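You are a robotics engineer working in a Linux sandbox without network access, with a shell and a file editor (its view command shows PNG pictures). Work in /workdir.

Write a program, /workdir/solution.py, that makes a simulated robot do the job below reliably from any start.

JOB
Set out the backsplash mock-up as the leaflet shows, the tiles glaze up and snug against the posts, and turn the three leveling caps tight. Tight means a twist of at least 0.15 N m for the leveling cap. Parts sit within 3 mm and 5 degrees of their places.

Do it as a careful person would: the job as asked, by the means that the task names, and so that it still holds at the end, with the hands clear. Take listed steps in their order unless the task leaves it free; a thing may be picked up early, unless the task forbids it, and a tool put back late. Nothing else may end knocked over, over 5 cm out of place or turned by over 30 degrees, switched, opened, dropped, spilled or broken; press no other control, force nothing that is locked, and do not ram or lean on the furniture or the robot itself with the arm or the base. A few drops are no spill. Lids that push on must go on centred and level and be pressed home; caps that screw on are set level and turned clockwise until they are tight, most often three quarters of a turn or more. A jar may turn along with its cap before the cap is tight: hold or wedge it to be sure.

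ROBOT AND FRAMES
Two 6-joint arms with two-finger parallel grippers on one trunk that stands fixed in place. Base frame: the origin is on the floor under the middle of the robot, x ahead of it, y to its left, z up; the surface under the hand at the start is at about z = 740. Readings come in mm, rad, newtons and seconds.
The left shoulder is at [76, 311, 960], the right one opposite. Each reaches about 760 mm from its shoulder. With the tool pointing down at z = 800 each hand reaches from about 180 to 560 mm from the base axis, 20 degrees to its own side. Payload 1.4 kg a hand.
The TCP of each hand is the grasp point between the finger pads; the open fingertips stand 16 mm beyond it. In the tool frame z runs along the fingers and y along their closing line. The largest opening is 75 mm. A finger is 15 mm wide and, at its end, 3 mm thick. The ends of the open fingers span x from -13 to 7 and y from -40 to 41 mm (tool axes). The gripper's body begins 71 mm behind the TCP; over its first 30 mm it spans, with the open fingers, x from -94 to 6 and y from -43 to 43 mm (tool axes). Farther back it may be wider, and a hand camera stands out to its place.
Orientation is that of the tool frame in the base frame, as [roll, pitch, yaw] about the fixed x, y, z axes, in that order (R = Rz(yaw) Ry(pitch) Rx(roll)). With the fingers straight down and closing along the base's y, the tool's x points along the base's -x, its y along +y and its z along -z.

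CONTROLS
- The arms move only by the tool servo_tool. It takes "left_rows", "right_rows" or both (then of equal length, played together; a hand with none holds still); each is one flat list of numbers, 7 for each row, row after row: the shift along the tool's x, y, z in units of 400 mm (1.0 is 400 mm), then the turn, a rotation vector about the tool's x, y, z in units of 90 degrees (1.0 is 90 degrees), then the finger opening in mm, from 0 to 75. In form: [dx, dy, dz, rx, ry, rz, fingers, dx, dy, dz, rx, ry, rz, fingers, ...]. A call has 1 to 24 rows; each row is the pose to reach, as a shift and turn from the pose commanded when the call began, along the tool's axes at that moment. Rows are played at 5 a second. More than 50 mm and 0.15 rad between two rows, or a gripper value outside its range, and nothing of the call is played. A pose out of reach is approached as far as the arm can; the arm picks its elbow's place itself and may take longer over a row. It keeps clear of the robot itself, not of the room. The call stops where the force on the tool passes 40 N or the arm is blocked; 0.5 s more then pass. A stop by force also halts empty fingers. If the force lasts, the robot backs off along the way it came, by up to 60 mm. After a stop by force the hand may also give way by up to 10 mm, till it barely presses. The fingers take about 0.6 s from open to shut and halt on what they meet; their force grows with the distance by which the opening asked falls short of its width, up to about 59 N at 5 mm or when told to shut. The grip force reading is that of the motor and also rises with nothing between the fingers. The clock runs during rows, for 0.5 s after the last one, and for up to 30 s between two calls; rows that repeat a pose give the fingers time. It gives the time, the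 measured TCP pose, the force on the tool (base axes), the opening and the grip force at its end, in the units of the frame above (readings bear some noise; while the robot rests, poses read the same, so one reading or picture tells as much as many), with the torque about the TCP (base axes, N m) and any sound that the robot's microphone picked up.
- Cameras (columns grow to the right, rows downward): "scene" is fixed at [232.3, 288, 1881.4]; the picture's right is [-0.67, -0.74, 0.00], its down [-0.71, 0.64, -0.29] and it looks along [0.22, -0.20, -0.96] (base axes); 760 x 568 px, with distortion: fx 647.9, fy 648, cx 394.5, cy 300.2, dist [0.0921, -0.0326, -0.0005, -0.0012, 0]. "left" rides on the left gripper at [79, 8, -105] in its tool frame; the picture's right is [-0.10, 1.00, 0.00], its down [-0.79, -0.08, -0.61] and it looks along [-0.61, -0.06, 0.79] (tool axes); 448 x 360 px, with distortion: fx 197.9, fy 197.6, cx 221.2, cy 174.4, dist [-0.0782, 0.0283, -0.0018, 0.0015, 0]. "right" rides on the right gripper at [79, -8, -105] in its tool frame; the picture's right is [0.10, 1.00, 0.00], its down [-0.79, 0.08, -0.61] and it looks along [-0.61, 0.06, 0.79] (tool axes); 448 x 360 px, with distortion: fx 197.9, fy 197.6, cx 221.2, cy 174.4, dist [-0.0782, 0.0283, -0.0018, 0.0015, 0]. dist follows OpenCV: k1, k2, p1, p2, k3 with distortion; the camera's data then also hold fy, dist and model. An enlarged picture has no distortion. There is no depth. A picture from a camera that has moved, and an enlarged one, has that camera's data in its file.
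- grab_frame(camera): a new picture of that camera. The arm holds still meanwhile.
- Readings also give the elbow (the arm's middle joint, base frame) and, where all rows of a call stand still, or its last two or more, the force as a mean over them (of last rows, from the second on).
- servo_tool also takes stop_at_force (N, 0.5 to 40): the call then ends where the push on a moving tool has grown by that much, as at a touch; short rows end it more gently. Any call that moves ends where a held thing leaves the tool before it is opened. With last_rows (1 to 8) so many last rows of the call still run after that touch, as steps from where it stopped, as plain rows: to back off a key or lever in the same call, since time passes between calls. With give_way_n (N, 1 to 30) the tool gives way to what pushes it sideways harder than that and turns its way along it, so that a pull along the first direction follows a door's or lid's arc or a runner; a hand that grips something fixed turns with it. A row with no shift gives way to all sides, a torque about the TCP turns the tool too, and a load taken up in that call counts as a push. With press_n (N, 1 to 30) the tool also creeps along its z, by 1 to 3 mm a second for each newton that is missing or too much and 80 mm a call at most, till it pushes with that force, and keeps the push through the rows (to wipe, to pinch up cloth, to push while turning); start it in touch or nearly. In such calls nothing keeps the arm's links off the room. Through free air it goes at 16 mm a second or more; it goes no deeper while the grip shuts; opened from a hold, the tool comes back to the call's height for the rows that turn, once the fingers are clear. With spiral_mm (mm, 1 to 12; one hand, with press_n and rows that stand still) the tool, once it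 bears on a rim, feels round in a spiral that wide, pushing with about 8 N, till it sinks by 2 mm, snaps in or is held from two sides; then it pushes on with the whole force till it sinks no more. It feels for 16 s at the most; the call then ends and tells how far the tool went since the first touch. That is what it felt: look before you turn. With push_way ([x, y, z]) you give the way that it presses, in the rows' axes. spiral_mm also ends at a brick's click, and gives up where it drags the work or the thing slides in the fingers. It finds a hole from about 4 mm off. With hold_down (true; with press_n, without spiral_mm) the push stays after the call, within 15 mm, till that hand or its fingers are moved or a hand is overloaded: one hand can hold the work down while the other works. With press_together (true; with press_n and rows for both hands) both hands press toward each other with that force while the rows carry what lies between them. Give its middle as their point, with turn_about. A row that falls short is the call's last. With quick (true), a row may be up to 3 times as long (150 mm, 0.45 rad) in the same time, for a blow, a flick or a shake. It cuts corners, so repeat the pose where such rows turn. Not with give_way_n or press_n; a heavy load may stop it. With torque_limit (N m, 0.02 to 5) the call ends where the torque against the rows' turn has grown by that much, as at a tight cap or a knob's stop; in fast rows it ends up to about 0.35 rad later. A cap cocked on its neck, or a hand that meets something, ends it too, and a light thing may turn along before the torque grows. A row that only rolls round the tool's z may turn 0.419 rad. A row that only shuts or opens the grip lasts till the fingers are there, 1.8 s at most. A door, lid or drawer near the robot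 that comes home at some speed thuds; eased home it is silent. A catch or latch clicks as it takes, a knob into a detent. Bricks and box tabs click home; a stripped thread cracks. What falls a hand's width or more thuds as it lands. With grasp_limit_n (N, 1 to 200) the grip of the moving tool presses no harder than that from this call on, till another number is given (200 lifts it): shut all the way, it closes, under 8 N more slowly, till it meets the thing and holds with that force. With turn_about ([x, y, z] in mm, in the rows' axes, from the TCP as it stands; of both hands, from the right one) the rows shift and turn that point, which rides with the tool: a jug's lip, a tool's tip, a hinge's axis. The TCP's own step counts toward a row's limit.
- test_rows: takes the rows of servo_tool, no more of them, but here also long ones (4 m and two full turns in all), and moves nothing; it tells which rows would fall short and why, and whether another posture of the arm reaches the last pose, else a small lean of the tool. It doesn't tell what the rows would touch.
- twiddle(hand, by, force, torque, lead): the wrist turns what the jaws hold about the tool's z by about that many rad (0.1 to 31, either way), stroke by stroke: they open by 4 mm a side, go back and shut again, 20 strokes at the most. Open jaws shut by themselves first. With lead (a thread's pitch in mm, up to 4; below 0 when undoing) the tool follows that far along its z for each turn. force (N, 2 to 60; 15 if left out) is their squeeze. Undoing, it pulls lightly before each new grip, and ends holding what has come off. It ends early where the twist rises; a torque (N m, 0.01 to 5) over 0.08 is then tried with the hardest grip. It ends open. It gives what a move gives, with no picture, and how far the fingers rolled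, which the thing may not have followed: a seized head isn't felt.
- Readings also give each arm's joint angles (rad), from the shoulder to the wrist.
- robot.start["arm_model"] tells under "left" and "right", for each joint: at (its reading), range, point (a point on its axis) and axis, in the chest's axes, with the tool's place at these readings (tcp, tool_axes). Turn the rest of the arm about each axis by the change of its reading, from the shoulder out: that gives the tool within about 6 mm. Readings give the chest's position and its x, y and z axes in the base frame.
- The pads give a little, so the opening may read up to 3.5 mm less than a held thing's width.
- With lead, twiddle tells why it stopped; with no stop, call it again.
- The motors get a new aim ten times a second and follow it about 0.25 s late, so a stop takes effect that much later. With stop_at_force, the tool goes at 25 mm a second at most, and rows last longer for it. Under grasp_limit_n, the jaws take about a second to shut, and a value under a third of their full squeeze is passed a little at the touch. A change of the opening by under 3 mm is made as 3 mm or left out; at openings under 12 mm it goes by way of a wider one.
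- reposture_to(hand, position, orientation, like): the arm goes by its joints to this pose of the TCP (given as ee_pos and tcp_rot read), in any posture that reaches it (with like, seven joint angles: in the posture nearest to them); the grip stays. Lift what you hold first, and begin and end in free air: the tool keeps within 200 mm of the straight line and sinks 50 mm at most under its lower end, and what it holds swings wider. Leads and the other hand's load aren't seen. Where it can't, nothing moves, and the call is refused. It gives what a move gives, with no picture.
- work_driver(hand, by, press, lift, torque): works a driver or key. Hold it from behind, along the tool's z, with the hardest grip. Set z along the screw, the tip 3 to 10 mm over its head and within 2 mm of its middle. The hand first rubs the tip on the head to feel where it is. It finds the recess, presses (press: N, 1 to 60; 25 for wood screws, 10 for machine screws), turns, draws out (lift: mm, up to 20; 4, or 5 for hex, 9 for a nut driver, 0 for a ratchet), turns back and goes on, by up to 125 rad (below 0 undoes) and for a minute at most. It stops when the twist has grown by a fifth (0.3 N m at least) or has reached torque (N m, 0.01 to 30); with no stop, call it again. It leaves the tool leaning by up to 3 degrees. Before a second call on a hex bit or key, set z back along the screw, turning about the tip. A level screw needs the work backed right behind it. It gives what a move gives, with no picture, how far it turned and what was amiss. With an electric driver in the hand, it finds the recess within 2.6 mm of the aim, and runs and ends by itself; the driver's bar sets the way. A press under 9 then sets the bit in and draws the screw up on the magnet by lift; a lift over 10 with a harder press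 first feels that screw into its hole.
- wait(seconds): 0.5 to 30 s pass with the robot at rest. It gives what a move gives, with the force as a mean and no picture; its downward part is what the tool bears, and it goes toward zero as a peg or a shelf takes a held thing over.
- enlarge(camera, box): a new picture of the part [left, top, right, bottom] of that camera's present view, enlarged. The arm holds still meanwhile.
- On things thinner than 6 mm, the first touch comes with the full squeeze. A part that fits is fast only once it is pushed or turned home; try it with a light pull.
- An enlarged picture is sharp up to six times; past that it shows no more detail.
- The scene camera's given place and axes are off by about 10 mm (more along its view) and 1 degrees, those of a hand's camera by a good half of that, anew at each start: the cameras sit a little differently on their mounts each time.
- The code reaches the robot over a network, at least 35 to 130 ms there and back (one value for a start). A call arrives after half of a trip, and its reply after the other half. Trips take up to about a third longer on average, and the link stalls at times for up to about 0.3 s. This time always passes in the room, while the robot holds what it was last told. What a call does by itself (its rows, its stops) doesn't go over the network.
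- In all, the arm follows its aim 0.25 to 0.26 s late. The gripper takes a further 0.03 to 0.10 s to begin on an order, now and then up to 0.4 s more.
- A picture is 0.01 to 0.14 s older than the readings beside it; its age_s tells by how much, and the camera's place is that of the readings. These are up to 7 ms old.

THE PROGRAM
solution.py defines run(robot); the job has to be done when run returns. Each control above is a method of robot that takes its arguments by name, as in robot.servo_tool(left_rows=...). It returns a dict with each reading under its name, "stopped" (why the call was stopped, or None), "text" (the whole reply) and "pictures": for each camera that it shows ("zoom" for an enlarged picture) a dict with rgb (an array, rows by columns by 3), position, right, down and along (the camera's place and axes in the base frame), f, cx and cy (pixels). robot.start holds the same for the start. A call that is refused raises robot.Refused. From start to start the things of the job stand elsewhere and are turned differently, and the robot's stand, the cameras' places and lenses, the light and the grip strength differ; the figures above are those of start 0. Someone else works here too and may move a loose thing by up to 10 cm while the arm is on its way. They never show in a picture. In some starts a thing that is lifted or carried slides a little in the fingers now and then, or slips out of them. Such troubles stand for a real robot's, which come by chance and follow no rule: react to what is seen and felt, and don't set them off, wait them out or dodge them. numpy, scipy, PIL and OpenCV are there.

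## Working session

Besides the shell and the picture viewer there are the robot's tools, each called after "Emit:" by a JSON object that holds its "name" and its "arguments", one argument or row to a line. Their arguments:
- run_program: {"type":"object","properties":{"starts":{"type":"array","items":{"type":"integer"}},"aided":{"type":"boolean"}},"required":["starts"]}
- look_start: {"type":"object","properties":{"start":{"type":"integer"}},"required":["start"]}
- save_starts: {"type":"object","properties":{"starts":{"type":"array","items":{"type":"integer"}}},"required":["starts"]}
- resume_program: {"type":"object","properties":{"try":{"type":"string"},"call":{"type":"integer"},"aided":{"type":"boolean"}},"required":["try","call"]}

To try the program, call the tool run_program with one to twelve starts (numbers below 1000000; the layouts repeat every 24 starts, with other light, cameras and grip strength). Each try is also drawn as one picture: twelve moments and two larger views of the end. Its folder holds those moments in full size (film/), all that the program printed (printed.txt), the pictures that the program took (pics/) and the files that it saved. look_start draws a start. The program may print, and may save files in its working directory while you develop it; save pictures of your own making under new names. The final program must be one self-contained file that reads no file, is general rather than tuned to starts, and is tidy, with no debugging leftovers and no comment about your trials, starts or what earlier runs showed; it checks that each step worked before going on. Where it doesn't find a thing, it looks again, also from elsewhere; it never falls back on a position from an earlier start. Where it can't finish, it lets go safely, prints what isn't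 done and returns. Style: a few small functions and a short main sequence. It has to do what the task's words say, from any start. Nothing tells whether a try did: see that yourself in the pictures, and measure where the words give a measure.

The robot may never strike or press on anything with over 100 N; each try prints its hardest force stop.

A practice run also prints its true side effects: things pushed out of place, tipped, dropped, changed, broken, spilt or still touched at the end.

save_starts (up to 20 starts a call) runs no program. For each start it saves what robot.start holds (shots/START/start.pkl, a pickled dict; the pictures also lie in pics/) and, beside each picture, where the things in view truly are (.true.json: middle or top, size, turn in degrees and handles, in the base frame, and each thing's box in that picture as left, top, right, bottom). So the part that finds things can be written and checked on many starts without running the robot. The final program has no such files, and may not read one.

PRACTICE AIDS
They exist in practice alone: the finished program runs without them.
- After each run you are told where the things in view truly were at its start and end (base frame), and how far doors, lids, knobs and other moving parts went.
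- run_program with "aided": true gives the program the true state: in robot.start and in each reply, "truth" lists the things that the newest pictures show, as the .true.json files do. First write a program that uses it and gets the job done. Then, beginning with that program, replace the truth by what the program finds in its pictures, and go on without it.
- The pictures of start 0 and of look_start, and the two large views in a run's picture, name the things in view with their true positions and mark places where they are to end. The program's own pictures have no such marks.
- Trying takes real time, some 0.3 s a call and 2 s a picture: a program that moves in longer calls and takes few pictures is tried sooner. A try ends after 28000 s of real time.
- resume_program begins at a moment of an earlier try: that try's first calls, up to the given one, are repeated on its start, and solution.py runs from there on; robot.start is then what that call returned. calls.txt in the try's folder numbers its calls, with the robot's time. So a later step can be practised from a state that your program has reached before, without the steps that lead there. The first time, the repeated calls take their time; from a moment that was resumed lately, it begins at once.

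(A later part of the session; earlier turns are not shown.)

```bash
cd /workdir/dev; ls; wc -l src/*; cat build.py; cat src/10_geo* src/20_shapes* src/30_arm*
```

```text
build.py
cal009.pkl
cal_006_start0.pkl
cal_006_start25.pkl
dbg.py
e1.py
e2.py
e3.py
e4.py
e5.py
full.py
jt.py
kin0.py
lib.py
log.py
m1.py
m10.py
m2.py
m3.py
m4.py
m5.py
m6.py
m7.py
m8.py
m9.py
mont.py
notes.py
ov.py
p1.py
p10.py
p11.py
p12.py
p2.py
p3.py
p4.py
p5.py
p6.py
p7.py
p8.py
p9.py
res.py
src
src_v17
src_v20
src_v30
t1.py
t10.py
t11.py
t12.py
t13.py
t14.py
t15.py
t16.py
t17.py
t18.py
t19.py
t2.py
t20.py
t21.py
t22.py
t23.py
t24.py
t25.py
t26.py
t27.py
t28.py
t29.py
t3.py
t30.py
t4.py
t5.py
t6.py
t7.py
t8.py
t9.py
tl.py
traj.py
util.py
v0.py
   81 src/10_geo.py
  134 src/20_shapes.py
  234 src/30_arm.py
  190 src/40_vision.py
   83 src/42_map.py
   36 src/44_calib.py
  226 src/50_bench.py
  230 src/60_plan.py
  333 src/70_skills.py
   55 src/80_job.py
 1602 total
import sys,glob,pickle,base64,zlib
src=''.join(open(f).read() for f in sorted(glob.glob('/workdir/dev/src/*.py')))
for f in sys.argv[1:]:
    if f.startswith('ck='):
        CKS={}
        for x in f[3:].split(','):
            r,n=x.split(':');ck=pickle.load(open(f'/workdir/runs/{r}/log.pkl','rb'))[1][n];print('resume',r,'at call',ck[0]);CKS[x]=ck
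        src+='\n\nCKS=pickle.loads(zlib.decompress(base64.b64decode(%r)))\n'%base64.b64encode(zlib.compress(pickle.dumps(CKS)))
    else: src+='\n\n'+open('/workdir/dev/'+f).read()
open('/workdir/solution.py','w').write(src.rstrip()+'\n')
"""Sets out the backsplash mock-up: two rows of tiles, spacers, edge trim and three leveling caps.

Lengths are in mm, poses are 4x4 matrices.  The hand cameras find the parts by colour and measure
them by fitting their edges.  Every such fit also refines a model of each arm's errors, so that
moves can be planned in the true frame of the table.
"""
from collections import namedtuple

import cv2
import numpy as np
from numpy.linalg import inv, norm
from scipy.ndimage import gaussian_filter1d, maximum_filter1d, minimum_filter
from scipy.spatial import ConvexHull
from scipy.spatial.transform import Rotation

DEG = np.pi / 180
X, Y, Z = 0, 1, 2
UP = np.array([0.0, 0.0, 1.0])


class Trouble(Exception):
    """A step did not work out."""


# ---------------------------------------------------------------- poses (all work on stacks)

def shift(x=0.0, y=0.0, z=0.0):
    place = np.stack(np.broadcast_arrays(x, y, z), -1)
    pose = np.tile(np.eye(4), place.shape[:-1] + (1, 1))
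    pose[..., :3, 3] = place
    return pose


def turn(axis, angle):
    i, j = (axis + 1) % 3, (axis + 2) % 3
    pose = np.tile(np.eye(4), np.shape(angle) + (1, 1))
    pose[..., i, i] = pose[..., j, j] = np.cos(angle)
    pose[..., j, i], pose[..., i, j] = np.sin(angle), -np.sin(angle)
    return pose


def to_pose(step):
    """The pose of a shift and a rotation vector."""
    step = np.array(step, float)
    pose = shift(step[..., 0], step[..., 1], step[..., 2])
    pose[..., :3, :3] = Rotation.from_rotvec(step[..., 3:].reshape(-1, 3)).as_matrix().reshape(pose[..., :3, :3].shape)
    return pose


def to_step(pose):
    spin = Rotation.from_matrix(pose[..., :3, :3].reshape(-1, 3, 3)).as_rotvec()
    return np.concatenate([pose[..., :3, 3], spin.reshape(pose.shape[:-2] + (3,))], -1)


def carry(pose, points):
    """Points given in the frame `pose`, in the outer frame."""
    return np.asarray(points, float) @ np.swapaxes(pose[..., :3, :3], -1, -2) + pose[..., None, :3, 3]


def yaw_of(pose):
    return np.arctan2(pose[..., 1, 0], pose[..., 0, 0])


def flat(pose, z):
    """The level pose at height z that is nearest to `pose`."""
    return shift(pose[..., 0, 3], pose[..., 1, 3], z) @ turn(Z, yaw_of(pose))


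def straight(start, end):
    """Poses along the straight way from start to end."""
    step = to_step(inv(start) @ end)
    count = int(norm(step[:3]) / 10 + norm(step[3:]) / 0.1) + 2
    return start @ to_pose(np.arange(1, count + 1)[:, None] / count * step)


def grid(*axes):
    return [values.ravel() for values in np.meshgrid(*axes, indexing='ij')]


DOWN = turn(Y, np.pi)


# ---------------------------------------------------------------- shapes

class Solid:
    """A convex body with its faces and edges."""

    def __init__(self, corners):
        self.corners = np.array(corners, float)
        hull = ConvexHull(self.corners)
        self.faces = np.unique(hull.equations.round(6), axis=0)
        edges = []
        for i, (triangle, neighbours) in enumerate(zip(hull.simplices, hull.neighbors)):
            for k, j in enumerate(neighbours):
                normals = hull.equations[[i, j], :3]
                if i < j and normals[0] @ normals[1] < 0.9999:
                    edges.append(np.vstack([self.corners[np.delete(triangle, k)], normals]))
        self.edges = np.array(edges)

    def depth(self, points):
        """How far inside the points lie; negative outside."""
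        return -(points @ self.faces[:, :3].T + self.faces[:, 3]).max(-1)

    def hides(self, points, eye, margin):
        """Whether the solid, grown by the margin, is in the way from each point to the eye."""
        start = points @ self.faces[:, :3].T + self.faces[:, 3] - margin
        rate = (eye - points) @ self.faces[:, :3].T + 1e-9
        cross = -start / rate
        return np.where(rate < 0, cross, 0).max(1).clip(0) < np.where(rate > 0, cross, 1).min(1)


def box(x, y, z):
    return Solid(np.transpose(grid(x, y, z)))


def lathe(rings, x=0.0, y=0.0, sides=16):
    """A round body from (radius, height) pairs."""
    angles = np.arange(sides) * 2 * np.pi / sides
    return Solid([(x + r * np.cos(a), y + r * np.sin(a), z) for r, z in rings for a in angles])


TABLE, BOARD_TOP, TILE_THICK = 740.0, 764.0, 10.0
POSTS, PINS, PIN_Y = (-104.0, 0.0, 104.0), (-165.0, 165.0), -60.0
POST_HEIGHT, PIN_HEIGHT, BLADE = 34.0, 10.0, 8.3

# The board's origin is the middle of its top; that of a part is the middle of its underside.
SHAPES = {
    'board': [box((-185, 185), (-80, 80), (-24, 0))]
    + [box((x - 11, x + 11), (-1.8, 1.8), (0, 9)) for x in POSTS]
    + [box((x - 1.8, x + 1.8), (1.8, 12), (0, 9)) for x in POSTS]
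    + [lathe([(3.8, 12), (3.8, 32), (2.5, POST_HEIGHT)], x, sides=12) for x in POSTS]
    + [lathe([(3, 0), (3, 8.5), (1.8, PIN_HEIGHT)], x, PIN_Y, sides=12) for x in PINS],
    'teal tile': [box((-50, 50), (-25, 25), (0, TILE_THICK))],
    'cream tile': [box((-50, 50), (-25, 25), (0, TILE_THICK))],
    'half tile': [box((-24, 24), (-25, 25), (0, TILE_THICK))],
    'trim': [box((-174, 174), (-7, 7), (0, 11))],
    'spacer': [box((-8.7, 8.7), (-1.3, 1.3), (0, BLADE)), box((-9.8, 9.8), (-9.8, 9.8), (BLADE, 10.5)),
               box((-8.2, 8.2), (-5.6, 5.6), (10.5, 24.6))],
    'cap': [lathe([(18.2, 0), (18.2, 2.8), (13.5, 11)], sides=24),
            lathe([(14.2, 11), (13.8, 24), (12.9, 32.5), (11.7, 35)], sides=24)],
    'block': [box((-50, 50), (-23, 23), (0, 20)), box((-12, 12), (-45, 45), (0, 7))],
}
NARROWEST = {'teal tile': 40, 'cream tile': 40, 'half tile': 38, 'trim': 7, 'spacer': 6, 'cap': 16}
WEIGHTS = {'teal tile': 1.1, 'cream tile': 1.1, 'half tile': 0.53, 'trim': 0.6, 'spacer': 0.0, 'cap': 0.1}
PRINTED_LINES = np.array([[(-172, 0, 0), (172, 0, 0)], [(-172, 52, 0), (172, 52, 0)],
                          [(-154, -46, 0), (-154, 66, 0)], [(154, -46, 0), (154, 66, 0)]], float)

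# A finger's cross-sections: tool z, tool x of the back edge, thickness.  Its front edge is at x = 7.
FINGER = np.array([(16, -5, 2.5), (-11, -33, 7.0), (-40, -64, 16.0), (-58, -105, 23.0), (-70, -105, 23.0)])
FRONT, TIP = 7.0, 16.0
FINGER_EDGES = np.array([(x, y, z) for z, back, thick in np.linspace(FINGER[0], FINGER[1], 28)
                         for x in (back, FRONT) for y in (-thick, thick)])
HAND_BODY = [box((-96, 7), (-48, 48), (-92, -66)), box((-95, -15), (-30, 30), (-150, -92))]
CAMERA_BODY = box((70, 103), (-22, 22), (-138, -105))
HAND_CORNERS = np.vstack([solid.corners for solid in HAND_BODY + [CAMERA_BODY]])


def finger_solids(opening):
    return [Solid([(x, side * (opening / 2 + y), z) for z, back, thick in FINGER[i:i + 2]
                   for x in (back, FRONT) for y in (0, thick)])
            for side in (-1, 1) for i in range(len(FINGER) - 1)]


def hand_points(opening):
    """Points on the outside of the hand, in the tool frame."""
    points = [solid.corners + 4 * np.sign(solid.corners - solid.corners.mean(0)) for solid in HAND_BODY + [CAMERA_BODY]]
    points += [(corners[:, None] + corners[None]).reshape(-1, 3) / 2 for corners in points]
    for z in (16, 12, 7, 1, -6, -14, -24, -34, -46, -58):
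        back, thick = (np.interp(-z, -FINGER[:, 0], column) for column in FINGER[:, 1:].T)
        across = np.linspace(back, FRONT, int((FRONT - back) / (6 if z > -20 else 14)) + 2)
        sides = np.outer((-1, 1), opening / 2 + np.array([0, thick])).ravel()
        points.append(np.transpose(grid(across, sides, [z])))
    return np.unique(np.vstack(points), axis=0)


class Thing:
    """A thing on the table, where it was last seen."""

    def __init__(self, kind, pose, solids=None):
        self.kind, self.pose, self.solids = kind, pose, solids or SHAPES[kind]
        self.corners = np.vstack([solid.corners for solid in self.solids])
        self.slot, self.measured = None, False

    @property
    def place(self):
        return self.pose[:3, 3]

    @property
    def points(self):
        """Its corners, and more points along its length."""
        shares = np.linspace(-1, 1, int(self.corners[:, 0].max() / 10) + 1)[1:-1]
        return np.vstack([self.corners] + [self.corners * (share, 1, 1) for share in shares])


class Relief:
    """The height of the table and of the things on it, millimetre by millimetre."""

    ORIGIN, SIZE = np.array([100, -800]), np.array([800, 1600])

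    def __init__(self, things):
        heights = np.full(self.SIZE[::-1], TABLE, np.float32)
        for corners in sorted((carry(thing.pose, solid.corners) for thing in things for solid in thing.solids),
                              key=lambda corners: corners[:, 2].max()):
            hull = cv2.convexHull(np.int32((corners[:, :2] - self.ORIGIN).round()))
            cv2.fillConvexPoly(heights, hull, float(corners[:, 2].max()))
        self.grown = {0: heights}

    def clearance(self, points, margin):
        """How far each set of points lies above all that is within the margin of it, sideways."""
        if margin not in self.grown:
            shape = cv2.MORPH_ELLIPSE if margin < 12 else cv2.MORPH_RECT
            self.grown[margin] = cv2.dilate(self.grown[0], cv2.getStructuringElement(shape, (2 * margin + 1,) * 2))
        cells = np.clip(points[..., :2] - self.ORIGIN + 0.5, 0, self.SIZE - 1).astype(int)
        return (points[..., 2] - self.grown[margin][cells[..., 1], cells[..., 0]]).min(-1)


# ---------------------------------------------------------------- the arms

LINKS = [shift(), shift(x=20), shift(z=264), shift(245, 0, 60), shift(x=74), shift()]
AXES = (Z, Y, Y, Y, Z, X)
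FLANGE = shift(166.2, 0, -44) @ turn(Y, 90 * DEG)
LOWEST = np.array([-2.4, -0.5, -1.15, -1.49, -1.49, -2.01])
HIGHEST = np.array([2.4, 1.9, 1.35, 1.49, 1.49, 2.01])
STIFF_ELBOW = -0.7
FRICTION = np.array([0.27, 0.47, 0.58, 0.47, 0.48, 0.48]) * DEG
FRICTION_PER_LOAD = np.array([0, 0.052, 0, 0, 0, 0]) * DEG
PAYLOAD_SHARE = np.array([0, 0.2, 0.2, 1, 1, 1])
NIMBLENESS = np.array([0, 0, 0, 0.6, 2, 2]) * DEG
PLAY = 0.125 * DEG
STIFFNESS = np.array([80, 80, 80, 10, 10, 10])
MASSES = [(1, 1.0, (0, 0, 132)), (2, 1.0, (122, 0, 30)), (3, 0.5, (74, 0, 0)), (5, 1.0, (56, 0, -4))]

# An arm's errors: joint offsets, sag per N m, backlash, the stand's pose and the camera's mount.
OFFSET, SAG, BACKLASH, STAND, MOUNT = (slice(i, i + 6) for i in range(0, 30, 6))
USUAL_ERRORS = np.concatenate([np.zeros(6), np.array([0, 0.05, 0.1, 0.5, 0.5, 0.3]) * DEG,
                               np.array([0.15, 0.03, 0, 0, 0.1, 0.055]) * DEG, np.zeros(12)])
ERROR_SPREAD = np.concatenate([np.array([2, 1, 1, 3, 2, 3]) * DEG, np.array([1e-3, 0.1, 0.15, 0.4, 0.4, 0.3]) * DEG,
                               np.array([0.06, 0.03, 0.03, 0.04, 0.06, 0.05]) * DEG,
                               [3, 3, 3, DEG, DEG, 0.01 * DEG], [7, 7, 7, 0.7 * DEG, 0.7 * DEG, 0.7 * DEG]])


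def link_poses(q):
    poses = [np.eye(4)]
    for i, (link, axis) in enumerate(zip(LINKS, AXES)):
        poses.append(poses[-1] @ link @ turn(axis, q[..., i]))
    return poses[1:]


def gravity_torques(q):
    links = link_poses(q)
    torques = np.zeros(q.shape)
    for link, mass, centre in MASSES:
        for i in range(link + 1):
            lever = carry(links[link], [centre])[..., 0, :] - links[i][..., :3, 3]
            torques[..., i] += (np.cross(lever, (0, 0, -9.81e-3 * mass)) * links[i][..., :3, AXES[i]]).sum(-1)
    return torques


def jacobian(q, point=(0, 0, 12)):
    """For each joint, how fast a point of the tool frame shifts and the tool turns."""
    links = np.array(link_poses(q))
    axes = links[range(6), :3, AXES]
    return np.hstack([np.cross(axes, carry(links[-1] @ FLANGE, [point]) - links[:, :3, 3]), axes])


def count_rows(path):
    """How many rows the steps between joint positions take at full pace."""
    poses = link_poses(path)[-1] @ FLANGE
    steps = to_step(inv(poses[:-1]) @ poses[1:])
    return np.maximum(norm(steps[:, :3], axis=1) / 30, norm(steps[:, 3:], axis=1) / 0.095)


def senses(sense, path):
    """Where each joint stands within its backlash, from -1 to 1, after each step of a path."""
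    found = []
    for step in np.diff(path, axis=0):
        sense = np.clip(sense + step / PLAY, -1, 1)
        found.append(sense)
    return np.array(found)


def joints_for(pose):
    """Inverse kinematics in the arm's own frame; a pose out of reach gives a straight elbow."""
    wrist = pose @ inv(FLANGE)
    swing = np.arctan2(wrist[..., 1, 3], wrist[..., 0, 3])
    wrist = turn(Z, -swing) @ wrist
    pitch = np.arctan2(-wrist[..., 2, 0], wrist[..., 0, 0])
    out, up = wrist[..., 0, 3] - 20 - 74 * np.cos(pitch), wrist[..., 2, 3] + 74 * np.sin(pitch)
    upper, fore = 264, np.hypot(245, 60)
    bend = np.arccos(np.clip((out ** 2 + up ** 2 - upper ** 2 - fore ** 2) / (2 * upper * fore), -1, 1))
    shoulder = np.arctan2(out, up) - np.arctan2(fore * np.sin(bend), upper + fore * np.cos(bend))
    elbow = bend - np.arctan2(245, 60)
    return np.stack([swing, shoulder, elbow, pitch - shoulder - elbow, np.arcsin(wrist[..., 1, 0].clip(-1, 1)),
                     np.arctan2(-wrist[..., 1, 2], wrist[..., 1, 1])], -1)


def slack(q):
    """How far the joints are from their limits."""
    return np.minimum(q - LOWEST, HIGHEST - q).min(-1)


def body_gap(tools):
    """How far the hand stays from the robot's own stand."""
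    points = carry(tools, HAND_CORNERS)
    return np.max([points[..., 0] - 175, np.abs(points[..., 1]) - 540, points[..., 2] - 1020], 0).min(-1)


class Arm:
    """One arm: its readings, the model of its errors, and its moves."""

    def __init__(self, robot, side):
        self.robot, self.side = robot, side
        self.outward = 1 if side == 'left' else -1
        self.base = shift(60, 300 * self.outward, 960)
        self.lens = turn(Z, 5.6 * DEG * self.outward) @ shift(79.6, 0, -105) @ turn(Z, 90 * DEG) @ turn(X, -37.75 * DEG)
        self.parked = np.array([0.9 * self.outward, -0.2, 0.23, 1.3, 0, 0])
        self.errors = USUAL_ERRORS.copy()
        self.sense = np.zeros(6)
        self.opening = 75.0
        self.held = self.grasp = self.q = None
        self.read(robot.start)
        self.aim = self.q

    def read(self, reply):
        pose = shift(*reply[self.side + '_ee_pos'])
        pose[:3, :3] = Rotation.from_euler('xyz', reply[self.side + '_tcp_rot']).as_matrix()
        q = joints_for(inv(self.base) @ pose)
        self.q, self.sense = q, senses(self.sense, [q if self.q is None else self.q, q])[0]
        self.width = reply[self.side + '_width']
        self.reply = reply

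    def true_pose(self, q, sense=0.0, errors=None):
        """Where the tool really is when the joints read q and last moved in the given sense."""
        errors = self.errors if errors is None else errors
        bent = q + errors[..., OFFSET] + errors[..., SAG] * gravity_torques(q) - errors[..., BACKLASH] * sense
        return self.base @ to_pose(errors[..., STAND]) @ link_poses(bent)[-1] @ FLANGE

    @property
    def pose(self):
        return self.true_pose(self.q, self.sense)

    @property
    def is_parked(self):
        return np.abs(self.q - self.parked).max() < 0.1

    @property
    def camera(self):
        """The camera's true pose in the tool frame."""
        return self.lens @ to_pose(self.errors[MOUNT])

    def joints(self, pose):
        """The readings, backlash aside, at which the tool is truly at `pose`."""
        bent = joints_for(inv(self.base @ to_pose(self.errors[STAND])) @ pose)
        return bent - self.errors[OFFSET] - self.errors[SAG] * gravity_torques(bent)

    def play(self, aims, opening=None, **options):
        """Sends joint aims as rows; tells whether they were played to the end."""
        self.opening = self.opening if opening is None else opening
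        aims = np.clip(aims, LOWEST - 0.03, HIGHEST + 0.03)
        for first in range(0, len(aims), 24):
            poses = link_poses(np.vstack([self.aim, aims[first:first + 24]]))[-1] @ FLANGE
            steps = to_step(inv(poses[0]) @ poses[1:]) / np.repeat([400, np.pi / 2], 3)
            rows = np.column_stack([steps, np.full(len(steps), self.opening)])
            self.read(self.robot.servo_tool(**{self.side + '_rows': rows.ravel().tolist()}, **options))
            done = not self.reply['stopped'] and 'out of reach' not in self.reply['text']
            self.aim = aims[first:first + 24][-1] if done else self.q
            self.check_hold()
            if not done:
                return False
        return True

    def check_hold(self):
        thing = self.held
        if thing and (self.width < NARROWEST[thing.kind] or 'left the tool' in str(self.reply['stopped'])):
            thing.pose, thing.slot, thing.measured, self.held = flat(self.pose @ self.grasp, TABLE), None, False, None
            raise Trouble('the %s is not in the fingers' % thing.kind)

    def lead(self, q, heading=0, force=(0, 0, 0)):
        """How far the aims must be ahead of the joints to move them, bear the load and exert a force."""
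        torques = jacobian(q)[:, :len(force)] @ force
        if self.held:
            torques += PAYLOAD_SHARE * jacobian(q, self.grasp[:3, 3])[:, Z] * WEIGHTS[self.held.kind]
        return heading * (FRICTION + FRICTION_PER_LOAD * np.abs(gravity_torques(q))) + torques / 1000 / STIFFNESS

    def follow(self, path, opening=None, pace=1.0, force=(0, 0, 0), relax=True, **options):
        """Moves through joint positions; tells whether nothing stopped it."""
        sense, backlash = self.sense, self.errors[BACKLASH]
        path = np.vstack([self.q - backlash * sense, path])
        rows = count_rows(path) / pace * (1 + 8 * np.maximum(STIFF_ELBOW - path[1:, 2], 0) * min(pace, 1))
        time = np.append(0, np.cumsum(rows + 1e-9))
        ticks = np.linspace(0, time[-1], int(time[-1]) + 2)
        path = np.column_stack([np.interp(ticks, time, joint) for joint in path.T])
        headings = senses(0, 1.5 * path)
        path += backlash * np.vstack([sense, senses(sense, 2 * path)])
        aims = [q + self.lead(q, heading, force) for q, heading in zip(path[1:], headings)]
        run_up = np.linspace(self.aim, aims[0], int(count_rows(np.array([self.aim, aims[0]]))[0] / max(pace * 1.3, 0.45)) + 2)
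        aims = [*run_up[1:-1], *aims, aims[-1], aims[-1]] + [path[-1] + self.lead(path[-1], 0, force)] * relax
        done = self.play(np.array(aims), opening, **options)
        if path[:, 2].min() < STIFF_ELBOW - 0.15:
            self.read(self.robot.wait(seconds=1.2))
        if done:
            self.sense = senses(sense, path + np.linspace(0, self.q - path[-1], len(path)))[-1]
        return done

    def glide(self, *poses, pace=0.3, **options):
        """Moves the tool along straight lines through the poses."""
        starts = (self.pose,) + poses
        return self.follow(np.vstack([self.joints(straight(*ends)) for ends in zip(starts, poses)]), pace=pace, **options)

    def settle_at(self, pose):
        """Glides to a pose in free air, and again if it comes to rest too far off."""
        for _ in range(3):
            self.glide(pose)
            if np.all(np.abs(self.pose - pose)[:3, 3] < (3.5, 3.5, 1.6)):
                break

    def steer(self, pose, within, frame=np.eye(4)):
        """Aims a dip at a pose, within x, y and degrees in a level frame, by short pushes of the wrist joints."""
        extra = np.zeros((2, 6))
        rest = np.clip(self.aim, *(self.q + self.lead(self.q, side) for side in (-0.5, 0.5)))
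        for _ in range(10):
            rates = jacobian(self.q, (0, 0, 0))
            weights = np.zeros((3, 6))
            weights[:2, :3] = frame[:3, :2].T @ (np.eye(3) - np.outer(rates[1, :3] / rates[1, Z], UP))
            weights[2, 5] = 1 / DEG
            weights /= np.array(within)[:, None]
            miss = weights @ np.append((pose - self.pose)[:3, 3], to_step(pose @ inv(self.pose))[3:])
            if np.abs(miss).max() < 1:
                return
            rates = weights @ rates.T * NIMBLENESS
            need = NIMBLENESS * np.linalg.solve(rates.T @ rates + np.eye(6), rates.T @ miss)
            need[np.abs(need) < min(0.08 * DEG, 0.5 * np.abs(need).max())] = 0
            heading, goal = np.sign(need), self.q + need
            side = (np.int32(heading > 0), range(6))
            rest = np.where(heading, goal + self.lead(goal), rest)
            push = rest + self.lead(goal, heading) - self.lead(goal) + heading * extra[side]
            self.play(np.array([push, push, rest]))
            extra[side] += np.clip(0.8 * heading * (goal - self.q), -0.2 * DEG, 0.25 * DEG)

    def dip(self, depth):
        """Lowers the tool by the shoulder alone, which keeps it best on its course."""
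        change = np.eye(6)[1] * depth / -jacobian(self.q)[1, Z]
        aims = np.linspace(self.aim, self.aim + change, int(depth / 2) + 2)
        aims[:, 1] += (self.q + self.lead(self.q, 1) - self.aim)[1]
        self.play(np.vstack([aims, aims[-1]]))

    def grip(self, opening, **options):
        self.play(self.aim[None], opening, **options)
```

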